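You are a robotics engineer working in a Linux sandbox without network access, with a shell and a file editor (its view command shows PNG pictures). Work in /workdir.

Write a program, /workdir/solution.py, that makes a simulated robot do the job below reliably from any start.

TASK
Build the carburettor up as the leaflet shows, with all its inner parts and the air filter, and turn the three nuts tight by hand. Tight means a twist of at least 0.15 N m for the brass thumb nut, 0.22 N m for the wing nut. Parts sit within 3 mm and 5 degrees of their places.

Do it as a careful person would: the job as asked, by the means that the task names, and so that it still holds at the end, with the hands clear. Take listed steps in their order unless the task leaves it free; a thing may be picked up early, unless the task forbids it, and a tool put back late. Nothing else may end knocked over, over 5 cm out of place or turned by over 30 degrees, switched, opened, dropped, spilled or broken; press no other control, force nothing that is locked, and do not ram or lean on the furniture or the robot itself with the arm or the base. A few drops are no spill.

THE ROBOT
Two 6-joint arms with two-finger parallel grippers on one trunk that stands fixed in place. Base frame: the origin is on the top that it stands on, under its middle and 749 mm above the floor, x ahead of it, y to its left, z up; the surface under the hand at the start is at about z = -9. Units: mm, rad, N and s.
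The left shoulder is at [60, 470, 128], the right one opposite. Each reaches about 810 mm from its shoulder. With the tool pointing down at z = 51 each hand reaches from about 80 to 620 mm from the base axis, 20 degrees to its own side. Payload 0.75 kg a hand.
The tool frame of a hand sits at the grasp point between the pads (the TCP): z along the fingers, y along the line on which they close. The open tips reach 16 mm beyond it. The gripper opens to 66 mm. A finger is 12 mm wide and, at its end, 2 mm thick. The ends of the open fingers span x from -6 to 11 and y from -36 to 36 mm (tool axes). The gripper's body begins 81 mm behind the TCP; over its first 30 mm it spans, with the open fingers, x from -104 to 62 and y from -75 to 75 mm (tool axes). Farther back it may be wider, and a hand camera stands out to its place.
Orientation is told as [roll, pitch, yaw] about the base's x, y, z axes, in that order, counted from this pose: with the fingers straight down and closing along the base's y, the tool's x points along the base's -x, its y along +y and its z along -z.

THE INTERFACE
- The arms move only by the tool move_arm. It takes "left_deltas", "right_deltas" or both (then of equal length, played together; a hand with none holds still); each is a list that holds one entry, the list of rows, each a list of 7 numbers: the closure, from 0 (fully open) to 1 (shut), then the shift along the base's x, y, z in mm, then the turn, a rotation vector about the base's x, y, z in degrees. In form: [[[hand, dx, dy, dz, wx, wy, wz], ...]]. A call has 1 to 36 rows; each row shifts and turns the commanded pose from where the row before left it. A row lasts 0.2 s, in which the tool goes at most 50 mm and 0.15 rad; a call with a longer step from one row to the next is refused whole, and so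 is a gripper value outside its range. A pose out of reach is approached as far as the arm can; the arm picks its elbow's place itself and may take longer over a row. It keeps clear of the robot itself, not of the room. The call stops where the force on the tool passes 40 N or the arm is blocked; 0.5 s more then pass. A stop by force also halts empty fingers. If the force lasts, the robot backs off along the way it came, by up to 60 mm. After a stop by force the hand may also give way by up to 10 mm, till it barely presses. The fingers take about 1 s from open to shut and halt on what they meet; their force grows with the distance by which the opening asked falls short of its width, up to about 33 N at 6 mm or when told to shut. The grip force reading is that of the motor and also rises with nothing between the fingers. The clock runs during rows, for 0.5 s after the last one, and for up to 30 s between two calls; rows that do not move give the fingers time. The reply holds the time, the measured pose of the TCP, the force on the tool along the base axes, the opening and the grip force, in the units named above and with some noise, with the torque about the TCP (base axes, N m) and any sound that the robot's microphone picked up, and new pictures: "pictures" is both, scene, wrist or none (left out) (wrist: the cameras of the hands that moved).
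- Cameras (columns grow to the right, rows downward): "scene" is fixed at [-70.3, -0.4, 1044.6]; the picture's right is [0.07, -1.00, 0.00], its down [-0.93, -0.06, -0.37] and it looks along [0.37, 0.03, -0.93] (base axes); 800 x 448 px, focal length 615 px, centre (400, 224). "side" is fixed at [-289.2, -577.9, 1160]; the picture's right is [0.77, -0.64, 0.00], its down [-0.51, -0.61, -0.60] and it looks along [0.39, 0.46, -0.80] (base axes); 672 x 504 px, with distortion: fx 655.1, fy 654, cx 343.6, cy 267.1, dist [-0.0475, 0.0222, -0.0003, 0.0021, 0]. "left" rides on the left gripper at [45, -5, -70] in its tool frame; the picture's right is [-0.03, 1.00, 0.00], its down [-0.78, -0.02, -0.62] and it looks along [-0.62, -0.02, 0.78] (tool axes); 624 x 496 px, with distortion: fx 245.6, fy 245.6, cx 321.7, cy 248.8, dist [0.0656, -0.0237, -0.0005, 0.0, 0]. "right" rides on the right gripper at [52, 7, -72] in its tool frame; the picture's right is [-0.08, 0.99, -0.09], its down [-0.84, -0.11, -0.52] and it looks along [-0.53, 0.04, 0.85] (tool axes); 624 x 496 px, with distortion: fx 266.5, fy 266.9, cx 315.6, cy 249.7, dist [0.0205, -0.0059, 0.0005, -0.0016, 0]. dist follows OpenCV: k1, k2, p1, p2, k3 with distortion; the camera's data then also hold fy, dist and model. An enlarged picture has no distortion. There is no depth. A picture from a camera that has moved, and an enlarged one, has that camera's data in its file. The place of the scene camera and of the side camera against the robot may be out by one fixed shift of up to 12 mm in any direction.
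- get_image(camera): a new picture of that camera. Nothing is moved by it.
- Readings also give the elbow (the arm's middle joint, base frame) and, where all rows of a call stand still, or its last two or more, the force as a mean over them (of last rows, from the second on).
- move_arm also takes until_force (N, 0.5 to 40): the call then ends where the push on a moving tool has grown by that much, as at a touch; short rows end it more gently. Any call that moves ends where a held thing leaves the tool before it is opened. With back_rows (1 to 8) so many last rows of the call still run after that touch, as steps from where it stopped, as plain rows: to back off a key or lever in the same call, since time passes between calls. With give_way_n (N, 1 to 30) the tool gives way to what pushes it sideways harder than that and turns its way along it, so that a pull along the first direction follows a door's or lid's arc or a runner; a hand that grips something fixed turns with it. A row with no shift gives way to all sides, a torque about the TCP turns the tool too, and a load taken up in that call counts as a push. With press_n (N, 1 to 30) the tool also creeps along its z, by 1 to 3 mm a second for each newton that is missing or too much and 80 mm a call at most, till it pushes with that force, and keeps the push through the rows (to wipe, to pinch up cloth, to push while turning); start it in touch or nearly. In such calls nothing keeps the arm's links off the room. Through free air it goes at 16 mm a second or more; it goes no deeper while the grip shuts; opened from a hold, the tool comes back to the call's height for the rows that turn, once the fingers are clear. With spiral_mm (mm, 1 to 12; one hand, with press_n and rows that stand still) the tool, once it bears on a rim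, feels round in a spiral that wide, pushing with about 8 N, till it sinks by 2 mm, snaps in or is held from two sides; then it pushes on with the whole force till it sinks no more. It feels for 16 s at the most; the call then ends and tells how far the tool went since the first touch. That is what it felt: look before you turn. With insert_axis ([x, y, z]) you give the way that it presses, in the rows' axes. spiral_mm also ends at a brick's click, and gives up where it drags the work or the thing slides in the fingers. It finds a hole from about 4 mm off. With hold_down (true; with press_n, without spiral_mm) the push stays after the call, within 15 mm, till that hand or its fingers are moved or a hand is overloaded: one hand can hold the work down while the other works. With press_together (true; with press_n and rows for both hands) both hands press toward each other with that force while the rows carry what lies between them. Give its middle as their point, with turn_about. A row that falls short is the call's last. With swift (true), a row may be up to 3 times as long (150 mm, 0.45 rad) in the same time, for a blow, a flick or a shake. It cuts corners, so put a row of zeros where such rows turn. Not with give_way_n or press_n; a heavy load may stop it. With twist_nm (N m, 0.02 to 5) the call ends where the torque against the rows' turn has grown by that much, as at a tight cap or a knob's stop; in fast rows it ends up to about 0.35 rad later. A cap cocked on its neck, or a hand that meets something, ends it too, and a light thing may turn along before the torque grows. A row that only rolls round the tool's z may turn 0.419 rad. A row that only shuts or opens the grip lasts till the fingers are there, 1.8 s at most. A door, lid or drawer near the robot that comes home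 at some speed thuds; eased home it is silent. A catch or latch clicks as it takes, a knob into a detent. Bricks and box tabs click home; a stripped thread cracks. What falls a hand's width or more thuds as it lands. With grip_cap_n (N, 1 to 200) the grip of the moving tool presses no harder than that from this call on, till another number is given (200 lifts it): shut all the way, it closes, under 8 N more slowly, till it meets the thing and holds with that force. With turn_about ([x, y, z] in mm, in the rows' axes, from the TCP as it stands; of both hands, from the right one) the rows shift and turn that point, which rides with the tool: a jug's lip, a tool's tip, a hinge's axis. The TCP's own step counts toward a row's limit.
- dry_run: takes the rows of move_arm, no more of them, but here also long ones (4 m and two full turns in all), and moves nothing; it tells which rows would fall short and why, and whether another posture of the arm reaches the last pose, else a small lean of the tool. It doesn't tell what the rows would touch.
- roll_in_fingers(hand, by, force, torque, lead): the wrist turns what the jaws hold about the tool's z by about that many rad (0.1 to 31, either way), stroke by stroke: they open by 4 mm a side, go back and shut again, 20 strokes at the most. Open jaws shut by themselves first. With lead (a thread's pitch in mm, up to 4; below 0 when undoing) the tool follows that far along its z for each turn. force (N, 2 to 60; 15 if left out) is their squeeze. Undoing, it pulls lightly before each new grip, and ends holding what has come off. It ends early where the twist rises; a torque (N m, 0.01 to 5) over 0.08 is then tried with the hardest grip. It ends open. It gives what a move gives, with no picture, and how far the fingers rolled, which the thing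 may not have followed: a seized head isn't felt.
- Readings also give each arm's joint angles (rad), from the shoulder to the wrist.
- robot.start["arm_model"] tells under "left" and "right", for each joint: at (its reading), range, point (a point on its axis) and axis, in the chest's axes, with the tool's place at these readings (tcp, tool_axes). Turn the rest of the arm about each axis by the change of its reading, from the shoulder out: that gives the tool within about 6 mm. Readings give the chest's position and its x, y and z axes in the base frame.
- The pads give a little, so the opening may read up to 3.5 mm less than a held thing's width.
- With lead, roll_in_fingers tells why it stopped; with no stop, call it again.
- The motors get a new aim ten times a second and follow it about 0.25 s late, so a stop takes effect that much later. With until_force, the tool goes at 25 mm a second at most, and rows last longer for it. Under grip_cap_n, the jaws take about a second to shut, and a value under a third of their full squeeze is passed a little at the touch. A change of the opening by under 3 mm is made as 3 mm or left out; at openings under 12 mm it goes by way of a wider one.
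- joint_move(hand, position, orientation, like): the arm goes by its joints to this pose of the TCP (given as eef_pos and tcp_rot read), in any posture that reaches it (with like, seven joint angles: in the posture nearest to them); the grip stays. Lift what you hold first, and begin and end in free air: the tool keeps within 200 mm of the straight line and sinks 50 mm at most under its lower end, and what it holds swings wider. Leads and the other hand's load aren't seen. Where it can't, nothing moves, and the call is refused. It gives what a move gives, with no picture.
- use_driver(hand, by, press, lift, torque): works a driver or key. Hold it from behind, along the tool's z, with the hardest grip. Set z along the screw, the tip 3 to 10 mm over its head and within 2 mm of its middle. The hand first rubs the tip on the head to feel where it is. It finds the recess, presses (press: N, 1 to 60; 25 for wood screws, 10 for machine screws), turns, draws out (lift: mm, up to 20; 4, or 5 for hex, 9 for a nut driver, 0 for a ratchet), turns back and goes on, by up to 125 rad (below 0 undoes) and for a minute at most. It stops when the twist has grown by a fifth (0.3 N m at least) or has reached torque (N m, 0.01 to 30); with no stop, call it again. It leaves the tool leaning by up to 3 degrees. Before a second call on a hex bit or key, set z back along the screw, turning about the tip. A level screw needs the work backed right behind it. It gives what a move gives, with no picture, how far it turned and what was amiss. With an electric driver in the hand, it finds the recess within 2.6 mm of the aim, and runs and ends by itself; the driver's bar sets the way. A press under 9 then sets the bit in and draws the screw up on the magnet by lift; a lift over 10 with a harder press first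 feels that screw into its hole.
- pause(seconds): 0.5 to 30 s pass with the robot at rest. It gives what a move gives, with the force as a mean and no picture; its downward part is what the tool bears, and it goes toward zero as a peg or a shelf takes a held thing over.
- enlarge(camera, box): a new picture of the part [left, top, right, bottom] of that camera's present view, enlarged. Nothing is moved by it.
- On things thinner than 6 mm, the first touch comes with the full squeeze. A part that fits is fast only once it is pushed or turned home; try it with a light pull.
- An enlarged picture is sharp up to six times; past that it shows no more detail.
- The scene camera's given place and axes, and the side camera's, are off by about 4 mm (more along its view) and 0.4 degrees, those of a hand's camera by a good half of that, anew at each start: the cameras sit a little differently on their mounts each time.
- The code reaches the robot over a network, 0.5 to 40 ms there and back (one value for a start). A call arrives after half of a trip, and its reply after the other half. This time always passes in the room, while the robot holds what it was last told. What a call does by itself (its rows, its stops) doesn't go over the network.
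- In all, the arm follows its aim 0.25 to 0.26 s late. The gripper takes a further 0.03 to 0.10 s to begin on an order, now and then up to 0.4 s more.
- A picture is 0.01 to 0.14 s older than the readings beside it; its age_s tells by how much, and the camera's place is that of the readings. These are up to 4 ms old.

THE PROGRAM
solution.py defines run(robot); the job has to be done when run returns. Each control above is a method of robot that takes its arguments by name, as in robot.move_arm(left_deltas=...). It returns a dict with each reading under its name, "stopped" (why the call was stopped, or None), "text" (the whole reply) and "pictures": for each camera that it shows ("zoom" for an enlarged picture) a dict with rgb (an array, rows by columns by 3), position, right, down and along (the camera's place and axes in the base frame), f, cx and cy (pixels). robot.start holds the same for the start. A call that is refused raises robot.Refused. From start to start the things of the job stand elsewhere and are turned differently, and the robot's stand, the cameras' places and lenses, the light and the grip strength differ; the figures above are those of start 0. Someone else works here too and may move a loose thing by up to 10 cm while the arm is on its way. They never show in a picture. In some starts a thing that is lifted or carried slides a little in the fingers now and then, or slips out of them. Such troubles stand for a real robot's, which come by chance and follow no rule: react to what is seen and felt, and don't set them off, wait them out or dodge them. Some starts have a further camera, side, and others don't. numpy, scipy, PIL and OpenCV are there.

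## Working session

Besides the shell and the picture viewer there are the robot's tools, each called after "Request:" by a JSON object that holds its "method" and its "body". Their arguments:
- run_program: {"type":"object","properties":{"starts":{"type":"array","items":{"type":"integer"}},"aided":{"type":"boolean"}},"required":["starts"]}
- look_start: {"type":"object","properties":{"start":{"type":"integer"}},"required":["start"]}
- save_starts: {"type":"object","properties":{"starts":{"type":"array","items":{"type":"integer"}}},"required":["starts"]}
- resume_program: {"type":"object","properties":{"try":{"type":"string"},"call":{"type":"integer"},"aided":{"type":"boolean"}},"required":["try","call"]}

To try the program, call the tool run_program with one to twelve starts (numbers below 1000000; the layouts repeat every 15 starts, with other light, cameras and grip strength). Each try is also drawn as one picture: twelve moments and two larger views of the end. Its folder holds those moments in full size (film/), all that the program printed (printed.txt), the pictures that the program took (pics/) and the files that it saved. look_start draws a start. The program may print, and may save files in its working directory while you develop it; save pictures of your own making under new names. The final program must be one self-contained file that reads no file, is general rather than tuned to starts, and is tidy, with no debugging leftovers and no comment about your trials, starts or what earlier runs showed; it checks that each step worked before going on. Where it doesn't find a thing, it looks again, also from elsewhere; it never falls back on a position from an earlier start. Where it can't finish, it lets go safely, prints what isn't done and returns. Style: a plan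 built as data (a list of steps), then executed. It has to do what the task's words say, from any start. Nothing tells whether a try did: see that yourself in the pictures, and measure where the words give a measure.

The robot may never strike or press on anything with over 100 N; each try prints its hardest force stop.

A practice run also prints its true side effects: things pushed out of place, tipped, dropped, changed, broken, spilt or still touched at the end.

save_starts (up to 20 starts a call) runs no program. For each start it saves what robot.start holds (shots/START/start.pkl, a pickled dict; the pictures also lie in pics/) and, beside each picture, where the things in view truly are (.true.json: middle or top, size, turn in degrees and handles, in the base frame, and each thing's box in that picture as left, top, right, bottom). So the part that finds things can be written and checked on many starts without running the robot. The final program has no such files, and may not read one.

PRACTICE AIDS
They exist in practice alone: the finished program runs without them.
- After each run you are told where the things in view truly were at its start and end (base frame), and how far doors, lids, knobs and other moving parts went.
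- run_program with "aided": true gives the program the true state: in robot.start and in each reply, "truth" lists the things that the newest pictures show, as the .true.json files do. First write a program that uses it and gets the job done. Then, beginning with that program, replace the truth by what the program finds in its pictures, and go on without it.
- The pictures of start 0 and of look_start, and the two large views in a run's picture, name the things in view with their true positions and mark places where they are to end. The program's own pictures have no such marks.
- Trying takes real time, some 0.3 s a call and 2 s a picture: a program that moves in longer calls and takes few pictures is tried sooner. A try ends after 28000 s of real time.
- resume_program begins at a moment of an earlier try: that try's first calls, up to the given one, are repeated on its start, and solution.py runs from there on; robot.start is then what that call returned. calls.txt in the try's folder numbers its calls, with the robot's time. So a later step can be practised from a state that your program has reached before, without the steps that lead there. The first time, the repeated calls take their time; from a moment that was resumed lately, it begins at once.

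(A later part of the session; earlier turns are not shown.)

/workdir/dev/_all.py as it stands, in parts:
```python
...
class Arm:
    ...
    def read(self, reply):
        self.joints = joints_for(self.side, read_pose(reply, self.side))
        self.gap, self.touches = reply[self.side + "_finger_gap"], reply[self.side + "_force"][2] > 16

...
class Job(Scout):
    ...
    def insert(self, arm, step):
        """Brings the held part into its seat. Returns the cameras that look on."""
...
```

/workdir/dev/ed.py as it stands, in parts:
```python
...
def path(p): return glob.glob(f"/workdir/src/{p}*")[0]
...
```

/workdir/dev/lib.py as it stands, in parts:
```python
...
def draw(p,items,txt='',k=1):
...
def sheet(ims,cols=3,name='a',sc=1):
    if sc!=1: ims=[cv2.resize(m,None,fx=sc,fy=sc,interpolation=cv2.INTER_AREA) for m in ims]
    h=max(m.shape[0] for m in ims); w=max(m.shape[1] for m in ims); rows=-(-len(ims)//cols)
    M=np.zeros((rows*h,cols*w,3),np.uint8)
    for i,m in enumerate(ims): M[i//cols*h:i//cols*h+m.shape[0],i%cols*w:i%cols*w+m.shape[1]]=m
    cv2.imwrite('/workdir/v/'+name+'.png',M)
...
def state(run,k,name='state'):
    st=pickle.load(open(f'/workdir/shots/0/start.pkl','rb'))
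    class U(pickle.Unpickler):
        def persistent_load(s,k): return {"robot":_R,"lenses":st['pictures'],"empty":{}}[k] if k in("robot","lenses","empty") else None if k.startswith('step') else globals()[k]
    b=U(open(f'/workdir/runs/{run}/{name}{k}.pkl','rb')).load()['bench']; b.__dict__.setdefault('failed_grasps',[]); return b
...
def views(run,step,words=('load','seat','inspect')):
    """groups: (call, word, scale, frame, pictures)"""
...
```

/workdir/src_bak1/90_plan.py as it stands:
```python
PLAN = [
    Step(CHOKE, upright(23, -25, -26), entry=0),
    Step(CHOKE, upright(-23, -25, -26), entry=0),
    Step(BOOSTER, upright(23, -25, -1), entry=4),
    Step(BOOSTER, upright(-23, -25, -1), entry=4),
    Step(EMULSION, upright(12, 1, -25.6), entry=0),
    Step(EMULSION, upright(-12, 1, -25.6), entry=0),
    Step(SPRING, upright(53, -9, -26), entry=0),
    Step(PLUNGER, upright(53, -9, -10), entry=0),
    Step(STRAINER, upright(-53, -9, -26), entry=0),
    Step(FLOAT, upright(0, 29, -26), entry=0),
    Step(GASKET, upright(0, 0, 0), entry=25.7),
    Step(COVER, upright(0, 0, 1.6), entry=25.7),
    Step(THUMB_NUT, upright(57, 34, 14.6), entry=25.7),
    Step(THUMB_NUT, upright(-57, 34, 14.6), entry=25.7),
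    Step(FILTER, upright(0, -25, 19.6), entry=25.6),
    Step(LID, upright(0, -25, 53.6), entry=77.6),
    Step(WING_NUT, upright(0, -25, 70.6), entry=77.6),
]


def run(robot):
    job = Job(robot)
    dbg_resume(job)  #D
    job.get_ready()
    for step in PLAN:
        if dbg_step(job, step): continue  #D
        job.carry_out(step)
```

```bash
cd /workdir && ls runs | tail -12 && for r in 131 132 133; do echo "== $r"; W=200 ./lg 028_start$r 1 6 6 | head -40; done
```

```text
027_start131
027_start132
027_start133
027_start134
028_start125
028_start128
028_start129
028_start130
028_start131
028_start132
028_start133
028_start134
== 131
301|STEP 6 pump spring t=504 cpu=134
301|  plan pump spring 11.39 left [-1.32 0.02 0.77 0.59 0.59 -1.36] tilt 23.51
303|  pic 152 inspect pump spring 0.72 [ 1.22 -1.28 -4.29 0.16 1.01 -4.82]
307|  pic 153 inspect pump spring 0.80 [ 1.32 -0.28 -0.73 -0.26 -0.04 -1.93]
313|  shut 13.80 of 15.07
318|  line up [ 0.38 -0.42 -17.61 3.46 1.14 0. ] support 0.66
323|  line up [-0.05 0.1 0.15 0.68 0.88 0. ] support 0.60
324|  down to 19.50 left [-0.09 0.91 -1.8 0.05 0.03 0.12]
325|  surprise left 25.70
326|  height 21.00 enough 22.50 0.70
332|  pic 168 seat 0.71 [ 0.08 -0.22 2.01 -5.28 -1.77 0. ]
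332|MISHAP the pump spring is not seen in its seat
351|  TRACE 2 cpu=144
351|  fallen pump spring 71540 [0.47 0.31 0.3 0.28 0. 0.33 0.28 0.21 0.39 0.01 0.09 0.28 0.22 0.24 0.08 0.09 0.6 ]
351|  pic 175 trace 0.60 [273.33 -61.32 46.69] lean 7
351|  plan pump spring inf
351|  plan pump spring inf
351|MISHAP no hand can bring the pump spring to its seat
369|  TRACE 3 cpu=242
369|  fallen pump spring 57562 [0.3 0.48 0.34 0.29 0.2 0.3 0.38 0. 0.11 0.3 0.33 0.23 0.04 0. 0. 0.18 0.45]
369|  pic 181 trace 0.48 [273.93 -60.04 57.51] lean 8
371|  pic 182 search [(0.33), (0.28), (0.26), (0.26)] []
374|  pic 183 confirm pump spring 0.17 [232.6 -45.23 -6.23]
377|  pic 184 confirm pump spring 0.27 [234.26 -83.7 -4.9 ]
379|  pic 185 confirm pump spring 0.26 [248.46 -62.4 -5.16]
381|  pic 186 search [(0.25)] [[58. -8. -5.]]
384|  pic 187 confirm pump spring 0.17 [320.88 21.6 -4.39]
404|  TRACE 4 cpu=290
404|  fallen pump spring 11470 [0. 0. 0. 0. 0. 0. 0.08 0. 0.35 0. 0.22 0. 0.36 0.28 0. 0. 0. ]
404|  pic 190 trace 0.36 [55.26 11.01 18.58] lean 56
425|  pic 191 search [(0.42), (0.38), (0.34), (0.31), (0.28), (0.26)] [[ 240. -172. -5.] [ 565. -282. -5.] [ 480. -280. -5.]]
425|  pic 192 search [(0.42), (0.38), (0.34), (0.31), (0.28), (0.26)] [[ 245. -185. -5.] [ 240. -125. -5.] [ 530. -75. -5.]]
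427|  pic 193 confirm pump spring 0.39 [ 97.83 235.62 2.37]
429|  pic 194 confirm pump spring 0.24 [307.29 -49.59 -4.12]
431|  pic 195 confirm pump spring 0.33 [-36.33 619.19 -5.76]
449|  TRACE 5 cpu=305
449|  fallen pump spring 16472 [0.11 0.33 0.25 0.19 0.32 0.17 0.21 0.27 0.28 0.23 0.18 0.26 0.36 0.25 0.32 0.08 0. ]
449|  pic 198 trace 0.36 [234.47 -82.76 1.7 ] lean 75
467|  TRACE 6 cpu=320
467|  fallen pump spring 5492 [0.11 0.1 0.04 0.03 0.05 0.04 0.07 0.07 0.09 0.06 0.1 0.06 0.14 0.09 0.04 0.06 0. ]
== 132
282|STEP 6 pump spring t=417 cpu=83
282|  plan pump spring 10.84 left [-0.95 0.06 0.67 -0.03 0.81 0.5 ] tilt 2.32
284|  pic 157 inspect pump spring 0.82 [ 0.91 -3.16 -1.17 -1.57 -0.68 3.82]
287|  pic 158 inspect pump spring 0.82 [ 0.44 -0.49 -0.63 -0.48 -0.42 4.12]
291|  shut 13.10 of 14.65
296|  line up [ 0.65 -0.3 -15.03 -1.3 -0.58 0. ] support 0.50
303|  line up [-0.23 0.69 -0.55 1.38 0.8 0. ] support 0.53
310|  line up [-0.01 0.2 1.19 0.74 -0. 0. ] support 0.55
311|  down to 18.00 left [-1.01 0.83 -1.09 0.53 0.31 -0.07]
313|  height 18.94 enough 21.00 0.64
319|  pic 177 seat 0.58 [-0.53 0.45 4.62 -2.75 -1.64 0. ]
319|MISHAP the pump spring is not seen in its seat
338|  TRACE 1 cpu=93
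338|  fallen pump spring 85283 [0.46 0.31 0.3 0.33 0.32 0.4 0.28 0.25 0.29 0. 0.25 0.02 0.28 0.2 0.22 0.21 0.59]
338|  pic 184 trace 0.59 [250.78 -17.29 44.33] lean 7
338|  plan pump spring inf
338|  plan pump spring inf
338|MISHAP no hand can bring the pump spring to its seat
356|  TRACE 2 cpu=157
356|  fallen pump spring 65050 [0.32 0.4 0.23 0.28 0.33 0.36 0. 0.27 0.27 0.28 0.25 0.31 0. 0.33 0.3 0.18 0.41]
356|  pic 190 trace 0.41 [251.03 -17.26 41.76] lean 11
359|  pic 191 search [(0.29), (0.26), (0.25)] [[ 242. -142. -3.] [ 190. -238. -3.] [ 185. -125. -3.]]
362|  pic 192 confirm pump spring 0.19 [225.91 -3.53 -3.32]
364|  pic 193 confirm pump spring 0.13 [ 215.54 -238.9 -3.86]
366|  pic 194 confirm pump spring 0.34 [239.23 82.46 -2.62]
385|  TRACE 3 cpu=205
385|  fallen pump spring 35668 [0.42 0.17 0.14 0.33 0.22 0.22 0.34 0.17 0.32 0.34 0.29 0.33 0.27 0.2 0.27 0.41 0. ]
385|  pic 197 trace 0.42 [ 242.33 -181.47 2.35] lean 74
403|  TRACE 4 cpu=234
403|  fallen pump spring 40836 [0.37 0.23 0.24 0.35 0.29 0.28 0.27 0.22 0.23 0.21 0.24 0.28 0.19 0.19 0.23 0.23 0. ]
403|  pic 200 trace 0.37 [ 168.75 -284.35 20.41] lean 82
421|  TRACE 5 cpu=262
421|  fallen pump spring 33693 [0.29 0.27 0.22 0.11 0.41 0.2 0.41 0.3 0.24 0.28 0.45 0.37 0.3 0.22 0.23 0.22 0. ]
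421|  pic 203 trace 0.45 [ 231.47 -178.25 7.86] lean 75
423|  pic 204 search [(0.3), (0.28), (0.26), (0.25)] [[ 185. -130. -3.] [ 238. -160. -3.] [ 278. -110. -3.]]
425|  pic 205 confirm pump spring 0.21 [191.95 -74.12 -3.41]
427|  pic 206 confirm pump spring 0.30 [211.16 -97.57 -1.79]
429|  pic 207 confirm pump spring 0.10 [239.34 -75.2 -3.08]
450|  pic 208 search [(0.26)] [[ 190. -168. -3.] [ 245. -125. -3.] [ -30. 120. -3.]]
450|  pic 209 search [(0.26)] [[ 182. -175. -3.] [ 238. -130. -3.] [ 212. -232. -3.]]
== 133
414|STEP 6 pump spring t=707 cpu=120
414|  plan pump spring 11.87 left [-0.86 0.16 0.61 -0.77 0.63 1.62] tilt 29.82
416|  pic 241 inspect pump spring 0.64 [-0.2 8.55 0.3 -1.06 0.44 -5.12]
421|  pic 242 inspect pump spring 0.55 [ 0.71 2.29 -0.74 1.1 0.14 -1.59]
427|  shut 0.00 of 15.07
427|MISHAP the fingers missed the pump spring
428|  lost at [244.12 135.51 1.13] 0.00
450|  TRACE 1 cpu=124
450|  fallen pump spring 6479 [0.71 0.31 0.62 0.41 0.39 0.36 0.35 0.3 0.49 0.42 0.4 0.35 0.14 0.35 0.03 0.33 0. ]
450|  pic 245 trace 0.71 [238.35 127.06 9.41] lean 4
450|  plan pump spring 11.84 left [-1.26 0.16 0.58 0.57 0.63 -1.27] tilt 24.33
452|  pic 246 inspect pump spring 0.67 [-2.08 1.89 0.61 0.18 0.02 -1.85]
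455|  pic 247 inspect pump spring 0.65 [ 2.77 -1.69 -0.98 -1.87 -1.09 0.76]
460|  shut 13.40 of 15.07
467|  line up [ -0.59 4.81 -15.38 2.28 0.47 0. ] support 0.62
475|  line up [-0.41 0.53 0.07 0.28 1.48 0. ] support 0.58
481|  line up [ 0.21 0.47 -1.25 0.17 0.53 0. ] support 0.56
482|  down to 17.27 left [-0.13 -0.33 -0.21 -0.06 0.11 -0.16]
483|  down to 16.50 left [-0.78 -0.87 0.46 -0.17 0.06 -0.17]
485|  height 15.24 enough 20.27 0.65
491|  pic 266 seat 0.41 [-0.48 -0.35 5.24 -1.29 -0.88 0. ]
491|MISHAP the pump spring is not seen in its seat
510|  TRACE 2 cpu=144
510|  fallen pump spring 68946 [0.43 0.16 0.31 0.07 0.19 0.17 0.03 0.16 0.25 0.17 0.19 0.18 0.19 0.13 0.23 0.17 0.6 ]
510|  pic 273 trace 0.60 [ 274.89 -108.18 48.82] lean 8
510|  plan pump spring inf
510|  plan pump spring inf
510|MISHAP no hand can bring the pump spring to its seat
511|RESULT 11 left
511|END t=886 cpu=230
```

```bash
cd /workdir && cat dev/lib.py && cat dev/debug.py && cat sh.py
```

```text
import os; os.environ["OMP_NUM_THREADS"]="1"; os.environ["OPENBLAS_NUM_THREADS"]="1"
import glob,pickle,sys,time
_src=''.join(open(f).read() for f in sorted(glob.glob('/workdir/src/[1-8]*.py')))
open('/workdir/dev/_all.py','w').write(_src)
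def dbg(*a,level=1):
    if level<=VERB: print(*a)
VERB=0
def dbg_pic(*a,**k): pass
def dbg_reply(*a): pass
exec(compile(_src,'/workdir/dev/_all.py','exec'))
np.set_printoptions(precision=2,suppress=True,linewidth=200)
def load(run):
    L=pickle.load(open(f'/workdir/runs/{run}/log.pkl','rb')); out={}
    for l in L:
        if 'pic' in l:
            l['path']=f'/workdir/runs/{run}/'+l['name']; out[int(l['name'][1:4])]=l
    return out
def getpic(l):
    d=dict(l['pic'],rgb=cv2.imread(l['path'])[:,:,::-1]); return Picture(d,camera_pose(d))
def draw(p,items,txt='',k=1):
    m=p.rgb[:,:,::-1].copy()
    if k!=1: m=cv2.resize(m,None,fx=k,fy=k,interpolation=cv2.INTER_CUBIC)
    for i,(s,f) in enumerate(items):
        P,_,w=s.edges(f,p)
        for u,ww in zip((p.project(P)+.5)*k-.5,w):
            if abs(u).max()<5000: cv2.circle(m,tuple((u*16).round().astype(int).tolist()),12,[(0,0,255),(255,0,255),(255,255,0)][i%3] if ww==1 else (255,80,0),-1,cv2.LINE_AA,4)
    cv2.putText(m,txt,(4,14),0,.45,(0,0,0),3); cv2.putText(m,txt,(4,14),0,.45,(0,255,255),1)
    return m
def sheet(ims,cols=3,name='a',sc=1):
    if sc!=1: ims=[cv2.resize(m,None,fx=sc,fy=sc,interpolation=cv2.INTER_AREA) for m in ims]
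    h=max(m.shape[0] for m in ims); w=max(m.shape[1] for m in ims); rows=-(-len(ims)//cols)
    M=np.zeros((rows*h,cols*w,3),np.uint8)
    for i,m in enumerate(ims): M[i//cols*h:i//cols*h+m.shape[0],i%cols*w:i%cols*w+m.shape[1]]=m
    cv2.imwrite('/workdir/v/'+name+'.png',M)
def toolpose(r,side): return pose(r[side+'_eef_pos'],Rotation.from_euler('xyz',r[side+'_tcp_rot']).as_matrix()@np.diag([-1.,1,-1]))

import json,io,copyreg
class _R: start=None
exec(open('/workdir/src/90_plan.py').read().split('def run')[0])
def state(run,k,name='state'):
    st=pickle.load(open(f'/workdir/shots/0/start.pkl','rb'))
    class U(pickle.Unpickler):
        def persistent_load(s,k): return {"robot":_R,"lenses":st['pictures'],"empty":{}}[k] if k in("robot","lenses","empty") else None if k.startswith('step') else globals()[k]
    b=U(open(f'/workdir/runs/{run}/{name}{k}.pkl','rb')).load()['bench']; b.__dict__.setdefault('failed_grasps',[]); return b
def zoom(run,call):
    d=json.load(open(f'/workdir/runs/{run}/pics/{call:03d}_zoom.json')); d['rgb']=cv2.imread(f'/workdir/runs/{run}/pics/{call:03d}_zoom.png')[:,:,::-1]; return d

import re
def zooms(run):
    calls=[int(l.split()[0]) for l in open(f'/workdir/runs/{run}/calls.txt') if 'enlarge' in l]
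    fs=sorted(glob.glob(f'/workdir/runs/{run}/pics/*_zoom.png'),key=lambda f:int(f.split('/')[-1].split('_')[0]))
    return dict(zip(calls[-len(fs):],fs))
def views(run,step,words=('load','seat','inspect')):
    """groups: (call, word, scale, frame, pictures)"""
    L=open(f'/workdir/runs/{run}/log.txt').read(); c0=int(re.search(rf'\|(\d+)\|STEP {step} ',L)[1]); m=re.search(rf'\|(\d+)\|STEP {step+1} ',L); c1=int(m[1]) if m else 1e9
    Z=zooms(run); f=open(f'/workdir/runs/{run}/pics.pkl','rb'); G={}
    off=len(open(f'/workdir/runs/{run}/calls.txt').read().splitlines())-int(L.splitlines()[-1].split('|')[1])
    while True:
        try: n,c,txt,frame,focal,centre,mask,items=pickle.load(f)
        except EOFError: break
        if not c0<c<=c1 or txt.split()[0] not in words: continue
        for k in (c,c-1,c-2):
            if k+off in Z:
                d=json.load(open(Z[k+off][:-3]+'json'))
                if abs(d['cx']-.5-centre[0])<.1 and abs(d['cy']-.5-centre[1])<.1 and abs(d['f']-focal[0])<.1: break
        else: continue
        d['rgb']=cv2.imread(Z[k+off])[:,:,::-1]; p=Picture(d,frame); p.masked=cv2.imdecode(mask,0); p.n=n
        G.setdefault(c,[c,txt.split()[0],*(items[0] if items else (0,None)),[]])[-1].append(p)
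    return list(G.values())

def traced(run,k):
    i,frame,rows=pickle.load(open(f'/workdir/runs/{run}/tracepics{k}.pkl','rb')); P=[]
    for rgb,fr,focal,centre,mask in rows:
        p=Picture(dict(rgb=cv2.imdecode(rgb,1),f=focal[0],fy=focal[1],cx=centre[0]+.5,cy=centre[1]+.5),fr); p.masked=cv2.imdecode(mask,0); P.append(p)
    return state(run,k,'trace'),PLAN[i],frame,P


import time as _time
np.set_printoptions(precision=2, suppress=True, linewidth=220)
_S = dict(n=0, t=0.0, calls=0, log=None)
def dbg(*a, level=1):
    text = " ".join(f"{x:.2f}" if isinstance(x, (float, np.floating)) else str(x) for x in a)
    text = text.replace("np.float64", "").replace("array", "")
    lead = len(text) - len(text.lstrip())
    text = text[:lead] + " ".join(text.split())
    if _S["log"] is None: _S["log"] = open("log.txt", "w")
    _S["log"].write(f"{level}|{_S['calls']}|{text}\n"); _S["log"].flush()
def dbg_reply(arm, r):
    _S["t"] = r["time_s"]
    known = ("time_s", "left_", "right_", "chest", "left joints", "right joints")
    extra = [l for l in r["text"].splitlines() if l.strip() and not l.startswith(known)]
    dbg("    reply", arm.side[0], "F", r[arm.side + "_force"], "T", r[arm.side + "_ft_torque"], "gap", arm.gap, r[arm.side + "_grasp_force"], level=3)
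    if r["stopped"] or extra: dbg("    TEXT", r["stopped"], extra, level=1 if r["stopped"] or len(extra) > 1 else 3)
def dbg_data(*a):
    import pickle
    with open("data.pkl", "ab") as f: pickle.dump((_S["calls"],) + a, f)
def dbg_pic(p, items, txt="", level=1):
    m = p.rgb[:, :, ::-1].copy()
    m[::2, ::2][p.masked[::2, ::2] > 0] = (90, 0, 90)
    for i, (s, f) in enumerate(items):
        P, _, w = s.edges(f, p)
        for u, ww in zip(p.project(P), w):
            if abs(u).max() < 5000: cv2.circle(m, tuple((u * 16).round().astype(int).tolist()), 12, [(0, 0, 255), (255, 255, 0), (255, 0, 255)][i % 3], -1, cv2.LINE_AA, 4)
    _S["n"] += 1
    t = f"{_S['n']} " + " ".join(txt.split())
    cv2.putText(m, t, (4, 16), 0, .55, (0, 0, 0), 3); cv2.putText(m, t, (4, 16), 0, .55, (0, 255, 255), 1)
    cv2.imwrite("d%03d.jpg" % _S["n"], m, [cv2.IMWRITE_JPEG_QUALITY, 85])
    dbg("  pic", t, level=level)
    import pickle
    with open("pics.pkl", "ab") as f: pickle.dump((_S["n"], _S["calls"], txt, p.frame, p.focal, p.centre, cv2.imencode(".png", p.masked)[1], [(s.scale if hasattr(s, "scale") else 0, fr) for s, fr in items]), f)
import pickle as _pk, io as _io, base64 as _b64, zlib as _zl
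def _names(): return {id(v): k for k, v in globals().items() if isinstance(v, (Kind, type)) and getattr(v, "__module__", None) == Kind.__module__}
def dbg_save(job, name):
    names = _names()
    class P(_pk.Pickler):
        def persistent_id(s, o):
            if o is job.robot: return "robot"
            if o is job.bench.lenses: return "lenses"
            if o is job.bench.solids: return "empty"
            if isinstance(o, Step): return "step%d" % [x is o for x in PLAN].index(True)
            return names.get(id(o))
        def reducer_override(s, o):
            if id(type(o)) in names:
                import copyreg
                return copyreg._reconstructor, (type(o), object, None), {k: v for k, v in o.__dict__.items() if k not in ("rims", "core", "skin")}
            return NotImplemented
    with open(name, "wb") as f: P(f).dump(job.__dict__)
def dbg_resume(job):
    if not STATE:
        return False
    class U(_pk.Unpickler):
        def persistent_load(s, k): return {"robot": job.robot, "lenses": job.bench.lenses, "empty": {}}[k] if k in ("robot", "lenses", "empty") else PLAN[int(k[4:])] if k.startswith("step") else globals()[k]
    state = U(_io.BytesIO(_zl.decompress(_b64.b64decode(STATE)))).load()
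    state["bench"].__dict__ = {**job.bench.__dict__, **state["bench"].__dict__}
    for side, a in state["bench"].arms.items(): a.__dict__ = {**job.bench.arms[side].__dict__, **a.__dict__}; a.read(job.robot.start)
    job.__dict__.update(state)
    if not len(job.bench.bare_spots):
        job.bench.bare_spots = at_height(lattice((180, 15), (300, 15)) + (280, 0), job.bench.level); job.bench.bare_spots = job.bench.free_spots(25)
    return True
def dbg_step(job, step):
    k = [s is step for s in PLAN].index(True)
    if k == LAST + 1 or FIRST <= k <= LAST:
        dbg(f"STEP {k} {step.kind.name} t={_S['t']:.0f} cpu={_time.process_time():.0f}")
        dbg_save(job, f"state{k}.pkl")
    return not FIRST <= k <= LAST
def dbg_trace(job, step, frame, pictures):
    k = _S["traces"] = _S.get("traces", 0) + 1
    dbg_save(job, f"trace{k}.pkl")
    rows = [(cv2.imencode(".png", p.rgb)[1], p.frame, p.focal, p.centre, cv2.imencode(".png", p.masked)[1]) for p in pictures]
    _pk.dump(([s is step for s in PLAN].index(True), frame, rows), open(f"tracepics{k}.pkl", "wb"))
    dbg("  TRACE", k, f"cpu={_time.process_time():.0f}")
def dbg_drop(job, arm, step, where):
    if not DROPS: return
    k = [s is step for s in PLAN].index(True)
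    rng = np.random.default_rng([k, int(abs(job.robot.start["left_eef_pos"][0]) * 10)])
    if k in _S.setdefault("dropped", []) or rng.random() > DROPS or ("lift", "seat")[rng.random() < 0.5] != where: return
    _S["dropped"].append(k)
    small = job.bench.solid(step.kind).radius < 22
    lean = rng.uniform(-1, 1) * (0.7 if small and where == "lift" else 0.12)
    tip = pose(FINGERTIP)
    goal = pose(np.r_[rng.normal(0, 2, 2), rng.uniform(-5, 15) if where == "seat" else 5]) @ arm.tool @ tip @ pose(turn=(0, lean, 0)) @ inverse(tip)
    if strain(arm.side, goal) < NEVER: arm.slide(goal)
    dbg("DROP", where, lean / DEG)
    arm.open_to(arm.gap + 9); job.robot.pause(seconds=0.5); arm.shut(step.kind.squeeze)
    raise Mishap("dropped for a test")
if DROPS:
    _tighten, _check = Job.tighten, Job.check_seat
    Job.tighten = lambda self, arm, cameras, step: self.regrip(arm, cameras, step)
    Job.check_seat = lambda self, arm, cameras, step: self.bench.seated.append((step.kind, raised(step.seat, 6))) if step.kind.twist else _check(self, arm, cameras, step)
class _Counted:
    def __init__(s, robot): s.robot, s.start, s.Refused = robot, robot.start, robot.Refused
    def __getattr__(s, name):
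        def call(**k):
            _S["calls"] += 1
            return getattr(s.robot, name)(**k)
        return call
_run = run
def run(robot):
    import traceback
    robot = _Counted(robot)
    if "left" not in robot.start.get("pictures", {}) or "scene" not in robot.start["pictures"]:
        robot.start = dict(robot.pause(seconds=0.5), pictures={})
        for c in ("scene", "side", "left", "right"):
            try:
                r = robot.get_image(camera=c); robot.start["pictures"][c] = r["pictures"][c]
            except Exception as e: pass
    try: _run(robot)
    except Exception: dbg("CRASH", traceback.format_exc()[-900:]); print(traceback.format_exc()[-600:])
    dbg(f"END t={_S['t']:.0f} cpu={_time.process_time():.0f}")
import sys,cv2,numpy as np
# sh.py run scale cols n1 n2 ...   (n may be run:n)
run,sc,cols=sys.argv[1],float(sys.argv[2]),int(sys.argv[3]); ims=[]
for a in sys.argv[4:]:
    r=run
    if ':' in a: r,a=a.split(':')
    for n in (range(int(a.split('-')[0]),int(a.split('-')[1])+1) if '-' in a else [int(a)]):
        m=cv2.imread(f'/workdir/runs/{r}/d{n:03d}.jpg')
        if m is not None: k=sc*624/m.shape[1]; ims.append(cv2.resize(m,None,fx=k,fy=k,interpolation=cv2.INTER_AREA))
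h=max(m.shape[0] for m in ims); w=max(m.shape[1] for m in ims); M=np.zeros((-(-len(ims)//cols)*h,cols*w,3),np.uint8)
for i,m in enumerate(ims): M[i//cols*h:i//cols*h+m.shape[0],i%cols*w:i%cols*w+m.shape[1]]=m
cv2.imwrite('/workdir/v/a.png',M)
```

```bash
cd /workdir && cat > /tmp/s1.py <<'E'
import sys; sys.path.insert(0,'/workdir/dev')
from lib import *
ims=[]
for r in (131,132,133):
    run=f'028_start{r}'; b=state(run,6)
    for c,w,sc,fr,P in views(run,6,('seat',)):
        for p in P: ims.append(draw(p,[],f'{r} {c}'))
sheet(ims,2,sc=.8)
E
python /tmp/s1.py
```

```text
(no output)
```

View /workdir/v/a.png

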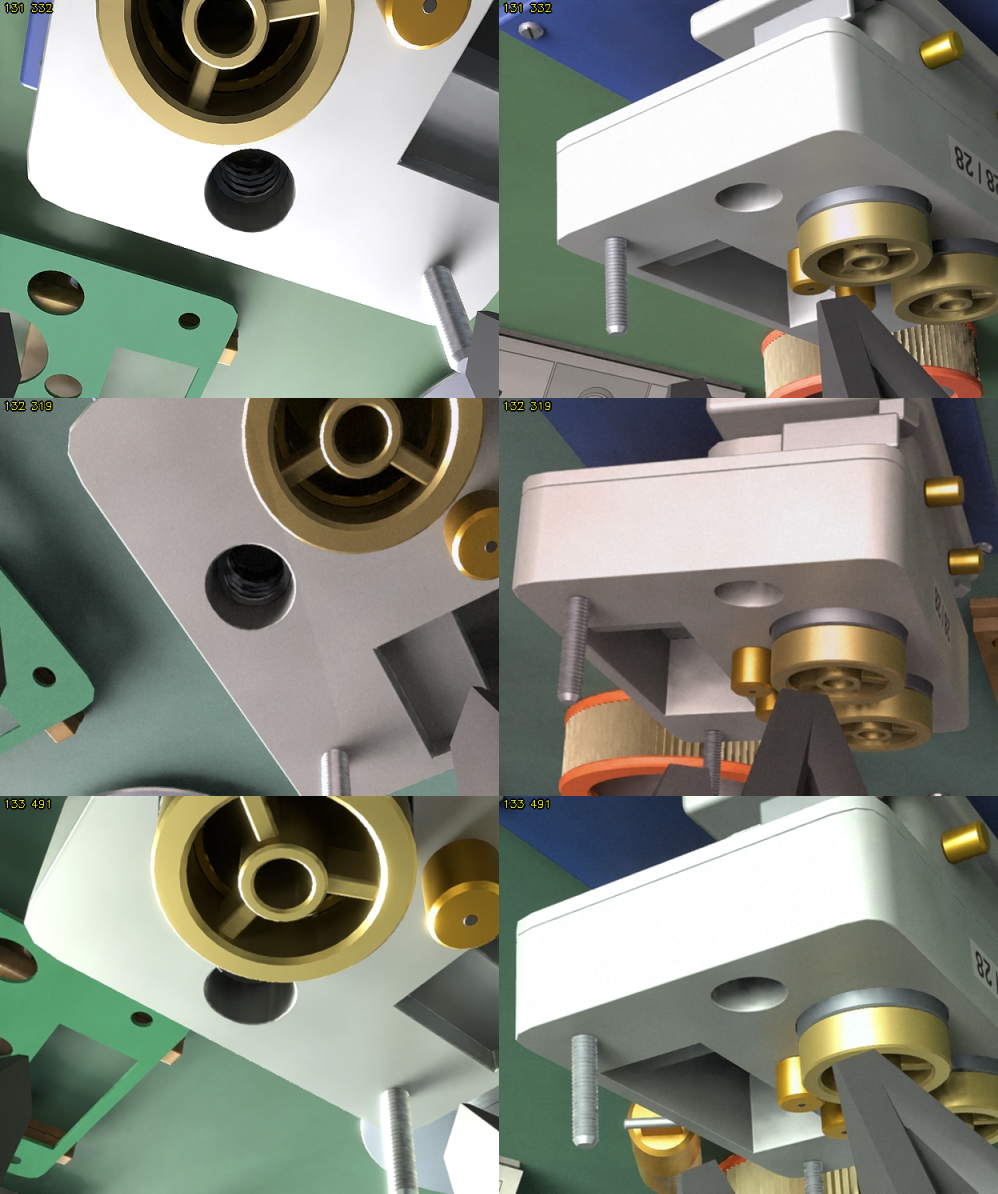

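```bash
cd /workdir && cat > dev/seats.py <<'E'
import glob,re,sys,collections
import numpy as np
D=collections.defaultdict(list)
for f in sorted(glob.glob('/workdir/runs/*/log.txt')):
    run=f.split('/')[-2]
    if int(run[:3])<int(sys.argv[1]): continue
    T=open(f).read()
    if 'DROP ' in T: continue
    for blk in re.split(r'\|STEP ',T)[1:]:
        name=re.match(r'\d+ (.*?) t=',blk)[1]
        L=re.findall(r'^1\|\d+\|  pic (\d+) seat (\S+) \[(.*?)\]',blk,re.M)
        if L:
            n,s,v=L[-1]; v=np.array(v.split(),float); D[name].append((float(s),np.hypot(*v[:2]),v[2],np.hypot(*v[3:5]),v[5],run,n))
for k,L in D.items():
    A=np.array([l[:5] for l in L]); print(k,len(L))
    print('   support',np.sort(A[:,0])[:5],'aside',np.sort(A[:,1])[-3:].round(1),'z',np.sort(A[:,2])[[0,1,-3,-2,-1]] if len(L)>2 else A[:,2],'lean',np.sort(A[:,3])[-4:].round(1),'yaw',np.sort(abs(A[:,4]))[-2:])
E
python dev/seats.py 22; ./ev 028_start133 0 5 | head -50; ./ev 028_start131 0 5 | head -40
```

```text
choke tube 45
   support [0.17 0.64 0.64 0.65 0.65] aside [1.  1.2 1.2] z [-0.06 -0.    1.35  1.38 19.01] lean [1.1 1.5 1.8 3.2] yaw [0. 0.]
booster venturi 44
   support [0.59 0.61 0.62 0.62 0.62] aside [0.9 0.9 0.9] z [-0.88 -0.02  0.18  0.18  1.14] lean [0.7 0.9 1.  1. ] yaw [4.82 8.04]
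emulsion tube 43
   support [0.76 0.76 0.77 0.78 0.78] aside [0.5 0.5 0.6] z [-0.61 -0.59  0.13  0.13  0.18] lean [0.7 1.  1.  1.1] yaw [0. 0.]
pump spring 20
   support [0.31 0.32 0.33 0.34 0.34] aside [1.3 1.4 1.5] z [ 0.05  0.1  14.09 14.15 20.04] lean [3.8 4.  4.3 5.6] yaw [0. 0.]
pump plunger 15
   support [0.66 0.71 0.73 0.73 0.73] aside [0.4 0.5 0.5] z [0.02 0.02 0.43 0.47 0.9 ] lean [1.1 1.8 3.  5. ] yaw [0. 0.]
fuel strainer 15
   support [0.73 0.74 0.76 0.77 0.77] aside [0.9 1.2 1.7] z [-0.01 -0.01  0.12  0.13  0.15] lean [0.9 0.9 1.1 1.8] yaw [0. 0.]
float 13
   support [0.61 0.68 0.69 0.69 0.72] aside [0.9 1.3 1.6] z [-0.1  -0.04  0.23  0.29  0.68] lean [1.2 1.7 2.1 2.5] yaw [1.05 1.23]
gasket 12
   support [0.72 0.74 0.78 0.78 0.79] aside [0.7 0.8 0.9] z [-3.56 -0.27  0.01  0.11  0.15] lean [0.3 0.4 0.5 0.5] yaw [0.52 0.74]
top cover 12
   support [0.56 0.58 0.62 0.63 0.65] aside [1.1 1.2 1.2] z [-1.31 -1.01 -0.04  0.05  1.01] lean [0.5 0.5 0.7 0.7] yaw [0.49 0.71]
thumb nut 21
   support [0.49 0.53 0.53 0.53 0.55] aside [1.4 1.6 2. ] z [-0.03  0.16  0.95  0.98  1.01] lean [2.  2.1 2.2 2.3] yaw [0. 0.]
filter element 10
   support [0.58 0.6  0.61 0.68 0.7 ] aside [1.1 1.1 1.3] z [-0.42 -0.16  0.21  0.23  0.34] lean [0.3 0.3 0.4 0.4] yaw [0. 0.]
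filter lid 10
   support [0.46 0.53 0.62 0.67 0.7 ] aside [1.1 1.2 1.3] z [-0.6   0.3   1.23  1.37  1.61] lean [0.5 0.7 0.7 0.8] yaw [0. 0.]
wing nut 2
   support [0.62 0.68] aside [0.9 1.4] z [-1.78 -0.34] lean [1.2 1.4] yaw [69.42 84.8 ]
54|STEP 0 choke tube t=79
54|  plan choke tube 5.17 left [-0.76 0.34 0.23 -0.39 0.95 1.56] tilt 18.52
64|  shut 33.40 of 34.21
89|  height after press 20.45 0.60 [ 0.95 -1.27 20.45 -12.62 -6.07 0. ]
112|  height after press 22.36 0.58 [ 1.02 -1.9 22.36 -12.56 -5.52 0. ]
176|  height after press 25.67 0.53 [-0.85 -0. 25.67 -2.29 -1.38 0. ]
207|  height after press 25.89 0.62 [ 0.52 -1.3 25.89 0.54 3.95 0. ]
208|MISHAP the choke tube does not go in
209|  put down at [146.1 38.41 15.86] lean 0.00 hand 8.45
216|  plan choke tube 4.26 right [ 1.41 0.7 -0.42 0. 1.29 -0.12] tilt 0.00
226|  shut 33.40 of 34.14
245|  pic 141 seat 0.69 [ 0.13 0.07 0.16 -0.33 -0.67 0. ]
245|STEP 1 choke tube t=441
245|  plan choke tube 5.60 right [ 0.8 0.75 -0.47 0.36 1.19 -1.41] tilt 20.18
255|  shut 33.10 of 34.11
274|  pic 159 seat 0.70 [ 0.26 0.23 0.2 0.05 -0.58 0. ]
274|STEP 2 booster venturi t=477
274|  plan booster venturi 1.03 left [-0.84 0.04 0.75 0.48 0.61 -1.23] tilt 20.02
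285|  shut 33.10 of 34.18
308|  pic 177 seat 0.68 [ 0.16 -0.24 0.13 -0.08 -0.31 -1.63]
308|STEP 3 booster venturi t=534
308|  plan booster venturi 0.51 left [-1.12 -0.08 0.86 0.03 0.61 -0.06] tilt 10.21
318|  shut 33.10 of 34.18
342|  pic 199 seat 0.67 [-0.1 -0.56 0.18 0.03 0.01 -1.05]
342|STEP 4 emulsion tube t=579
342|  plan emulsion tube 2.72 right [ 1.3 0.78 -0.49 -0.07 0.68 0.08] tilt 34.24
353|  shut 10.30 of 11.66
376|  pic 217 seat 0.83 [-0.11 -0.18 0.18 -0.17 -0.01 0. ]
376|STEP 5 emulsion tube t=643
376|  plan emulsion tube 3.36 left [-0.98 0.19 0.41 0.01 1.1 0.11] tilt 7.73
386|  shut 10.30 of 11.66
414|  pic 239 seat 0.88 [-0.04 0.1 0.07 -0.24 0.42 0. ]
54|STEP 0 choke tube t=80
54|  plan choke tube 5.31 left [-0.86 0.7 -0.39 -0.21 1.03 0.8 ] tilt 16.97
63|  shut 32.30 of 34.21
65|MISHAP the left arm did not get there (stopped in row 1 (left hand): the held thing left the tool; the commanded pose is now the measured one)
90|  pic 23 trace 0.82 [398.68 9.51 9.71] lean 2
90|  plan choke tube 5.20 left [-0.85 0.72 -0.41 -0.29 1.07 1.08] tilt 18.89
99|  shut 33.30 of 34.21
123|  pic 40 seat 0.71 [ 0.4 -0.17 0.18 0.01 -0.66 0. ]
123|STEP 1 choke tube t=236
123|  plan choke tube 4.29 left [-1.02 0.24 0.37 0.03 1.01 0.53] tilt 2.99
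134|  shut 32.60 of 34.18
162|  pic 62 seat 0.66 [ 0.07 0.26 0.09 0.57 -0.12 0. ]
162|STEP 2 booster venturi t=290
162|  plan booster venturi 0.54 left [-0.75 -0.23 1.03 0.06 0.6 -0.2 ] tilt 10.10
171|  shut 33.00 of 34.18
190|  pic 80 seat 0.66 [ 0.4 -0.53 0.05 0.16 -0.32 -0.24]
190|STEP 3 booster venturi t=326
190|  plan booster venturi 0.16 left [-0.81 0.12 0.6 0. 0.86 0.56] tilt 0.69
200|  shut 33.00 of 34.25
216|  height after press 0.15 0.64 [-1.03 0.24 0.15 0.1 0.08 0.17]
222|  pic 102 seat 0.68 [-0.34 0.32 0.11 0.18 0.03 -0.32]
222|STEP 4 emulsion tube t=382
222|  plan emulsion tube 1.52 left [-0.97 0.17 0.46 -0.16 1.19 -0.47] tilt 16.49
233|  shut 10.20 of 11.68
253|  height after press 0.15 0.95 [0.02 0.22 0.15 1.12 0.12 0. ]
259|  pic 124 seat 0.93 [ 0.14 -0.4 0.01 -0.65 0.15 0. ]
259|STEP 5 emulsion tube t=440
259|  plan emulsion tube 0.81 left [-1.06 -0.11 0.79 0.05 0.84 -0.66] tilt 3.51
271|  shut 10.20 of 11.66
301|  pic 150 seat 0.82 [ 0.12 0.17 0.06 -0.08 0.37 0. ]
```

```bash
cd /workdir && W=170 ./lg 028_start133 1 0 0 | head -64; grep -h -A14 "STEP 6" runs/02[2-8]*/log.txt >/dev/null; for f in runs/02[2-8]*; do r=$(basename $f); [ -f $f/log.txt ] && ./lg $r 1 6 6 | grep -E "seat [0-9]|trace" | head -2 | sed "s/^/$r /"; done | cut -c1-110
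```

```text
54|STEP 0 choke tube t=79 cpu=51
54|  plan choke tube 5.17 left [-0.76 0.34 0.23 -0.39 0.95 1.56] tilt 18.52
56|  pic 19 inspect choke tube 0.75 [ 0.81 1.35 -0.28 -1.09 1.06 1.26]
59|  pic 20 inspect choke tube 0.74 [ 0.23 0.06 -0.21 -0.05 -0.03 0.38]
64|  shut 33.40 of 34.21
70|  line up [ 0.36 0.64 -13.24 -0.04 0.07 0. ] support 0.68
76|  line up [ 0.55 0.38 0.77 -0.2 -0.34 0. ] support 0.65
82|  line up [ 0.19 0.36 0.37 -0.1 -0.12 0. ] support 0.66
83|  down to 17.27 left [-0.43 -0.12 -4.27 0.15 0.19 -0.23]
85|  height 23.32 enough 9.00 0.63
86|    TEXT stopped in row 12 (left hand): it sank and bears again, or is held from two sides; the commanded pose is now the measured one ['the left tool went since the f
86|  pressed [259.78 -75.3 94.87]
89|  height after press 20.45 0.60 [ 0.95 -1.27 20.45 -12.62 -6.07 0. ]
92|  line up [ -1.64 3.71 -14.09 12.84 5.81 0. ] support 0.64
99|  line up [-0.47 0.76 1.36 0.38 0.51 0. ] support 0.67
105|  line up [-0.05 0.31 0.75 -0.17 -0.11 0. ] support 0.68
106|  down to 17.25 left [ 0.26 0.04 -6.47 0.46 0.21 -0.11]
108|  height 24.15 enough 20.25 0.64
109|    TEXT stopped in row 12 (left hand): it sank and bears again, or is held from two sides; the commanded pose is now the measured one ['the left tool went since the 
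109|  pressed [263.08 -82.57 91.74]
112|  height after press 22.36 0.58 [ 1.02 -1.9 22.36 -12.56 -5.52 0. ]
115|  line up [ -2.11 4.73 -14.68 14.09 6.2 0. ] support 0.64
123|  line up [ 8.78 -22.83 3.9 -0.17 0.41 0. ] support 0.67
131|  line up [ 9.19 -24.29 6.57 -1.69 -0.6 0. ] support 0.48
139|  line up [ 6.52 -18.49 6.52 -1.76 -0.67 0. ] support 0.51
147|  line up [ 4.67 -13.76 5.95 -1.58 -1.09 0. ] support 0.56
155|  line up [ 3.57 -9.28 4.68 -1.56 -1.2 0. ] support 0.51
162|  line up [ 1.97 -4.37 5.55 -2.5 0.18 0. ] support 0.47
169|  line up [ 0.18 -0.95 0.62 -0.81 0.51 0. ] support 0.52
170|  down to 22.50 left [ 0.51 0.09 -3.33 0.53 0.33 -0.14]
172|  height 26.03 enough 22.92 0.52
173|  pressed [264.25 -85.11 83.4 ]
176|  height after press 25.67 0.53 [-0.85 -0. 25.67 -2.29 -1.38 0. ]
179|  line up [0.66 0.36 3.64 2.12 1.45 0. ] support 0.55
186|  line up [-1.32 -0.59 2.93 -0.34 0.09 0. ] support 0.54
193|  line up [-1.41 -0.25 3.01 -0.96 0.63 0. ] support 0.56
200|  line up [-0.31 -0.4 2.86 -1. -1.62 0. ] support 0.56
201|  down to 22.50 left [-0.11 0.24 -4.01 0.5 0.17 0.05]
203|  height 26.34 enough 22.92 0.58
204|  pressed [266.13 -86.24 84.42]
207|  height after press 25.89 0.62 [ 0.52 -1.3 25.89 0.54 3.95 0. ]
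208|MISHAP the choke tube does not go in
209|  put down at [146.1 38.41 15.86] lean 0.00 hand 8.45
216|  plan choke tube 4.26 right [ 1.41 0.7 -0.42 0. 1.29 -0.12] tilt 0.00
219|  pic 125 inspect choke tube 0.76 [-0.17 0.53 -0.55 0.15 -0.12 0.06]
222|  pic 126 inspect choke tube 0.72 [ 0.07 -0.02 -0.25 0.06 -0. 0.1 ]
226|  shut 33.40 of 34.14
232|  line up [ -0.48 0.85 -11.78 -0.21 -0.21 0. ] support 0.71
235|  line up [-0.1 -0.03 -0.73 0.85 -0.2 0. ] support 0.66
236|  down to 17.22 left [-0.23 -0.41 -0.32 -0.09 -0.03 0.06]
237|  down to 4.50 left [ 0.28 -0.24 -0.68 0.04 -0.08 -0.07]
239|  height 4.71 enough 7.50 0.68
245|  pic 141 seat 0.69 [ 0.13 0.07 0.16 -0.33 -0.67 0. ]
022_start0 288|  pic 155 seat 0.31 [ 0.14 0.41 13.23 -1.38 -0.36 0. ]
022_start1 337|  pic 174 seat 0.36 [-0.58 0.64 12.84 -1.7 2.01 0. ]
022_start22 271|  pic 147 seat 0.32 [-0.24 1.49 14.15 0.63 -0.1 0. ]
022_start3 426|  pic 235 seat 0.34 [-0.61 1.22 14.09 -2.63 0.49 0. ]
023_start107 381|  pic 202 seat 0.39 [-0.32 1.16 13.86 -0.62 -0.23 0. ]
023_start109 316|  pic 167 seat 0.34 [-0.52 -0.14 11.16 -0.53 -1.19 0. ]
023_start110 353|  pic 194 seat 0.39 [-0.28 -1.22 10.39 -3.92 0.63 0. ]
023_start111 331|  pic 183 seat 0.33 [-0.72 0.87 14.03 -1.87 -0.5 0. ]
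025_start10 456|  pic 147 trace 0.67 [139.07 246.03 -1.67] lean 3
025_start10 476|  pic 151 trace 0.71 [ 88.66 287.04 -0.77] lean 2
025_start12 725|  pic 214 trace 0.45 [229.29 183.62 15.79] lean 68
025_start12 745|  pic 218 trace 0.45 [227.97 184.07 7.08] lean 11
025_start14 340|  pic 61 trace 0.66 [222.25 342.26 7.1 ] lean 15
025_start8 460|  pic 134 seat 0.52 [-0.02 -0.27 0.1 -0.44 -1.58 0. ]
027_start128 1089|  pic 180 seat 0.68 [ 0.09 -0.3 0.13 -3.03 -0.82 0. ]
027_start129 723|  pic 158 trace 0.46 [255.53 209.21 16.74] lean 61
027_start129 773|  pic 168 trace 0.38 [539.01 243.37 31.6 ] lean 89
027_start130 603|  pic 173 seat 0.66 [ 0.35 -0.2 0.62 -1.15 -0.25 0. ]
027_start132 917|  pic 175 seat 0.53 [ 0.38 0.69 20.04 -0.02 -0.03 0. ]
027_start132 936|  pic 181 trace 0.32 [233.93 -4.48 65.97] lean 38
027_start133 770|  pic 144 trace 0.49 [43.55 33.24 17.68] lean 74
027_start133 788|  pic 147 trace 0.68 [239.71 125.85 7.16] lean 4
028_start125 395|  pic 211 seat 0.61 [ 0.23 -0.06 0.05 -2.01 1.39 0. ]
028_start128 368|  pic 199 seat 0.61 [ 0.19 -0.34 0.1 -3.26 -0.85 0. ]
028_start129 371|  pic 195 seat 0.61 [-0.33 -0.32 1.87 -4.25 -0.28 0. ]
028_start130 377|  pic 191 seat 0.67 [-0.03 -0.47 0.16 -3.01 -2.36 0. ]
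028_start131 332|  pic 168 seat 0.71 [ 0.08 -0.22 2.01 -5.28 -1.77 0. ]
028_start131 351|  pic 175 trace 0.60 [273.33 -61.32 46.69] lean 7
028_start132 319|  pic 177 seat 0.58 [-0.53 0.45 4.62 -2.75 -1.64 0. ]
028_start132 338|  pic 184 trace 0.59 [250.78 -17.29 44.33] lean 7
028_start133 450|  pic 245 trace 0.71 [238.35 127.06 9.41] lean 4
028_start133 491|  pic 266 seat 0.41 [-0.48 -0.35 5.24 -1.29 -0.88 0. ]
028_start134 340|  pic 178 seat 0.62 [ 0.43 -0.27 0.4 -2.17 0.22 0. ]
```

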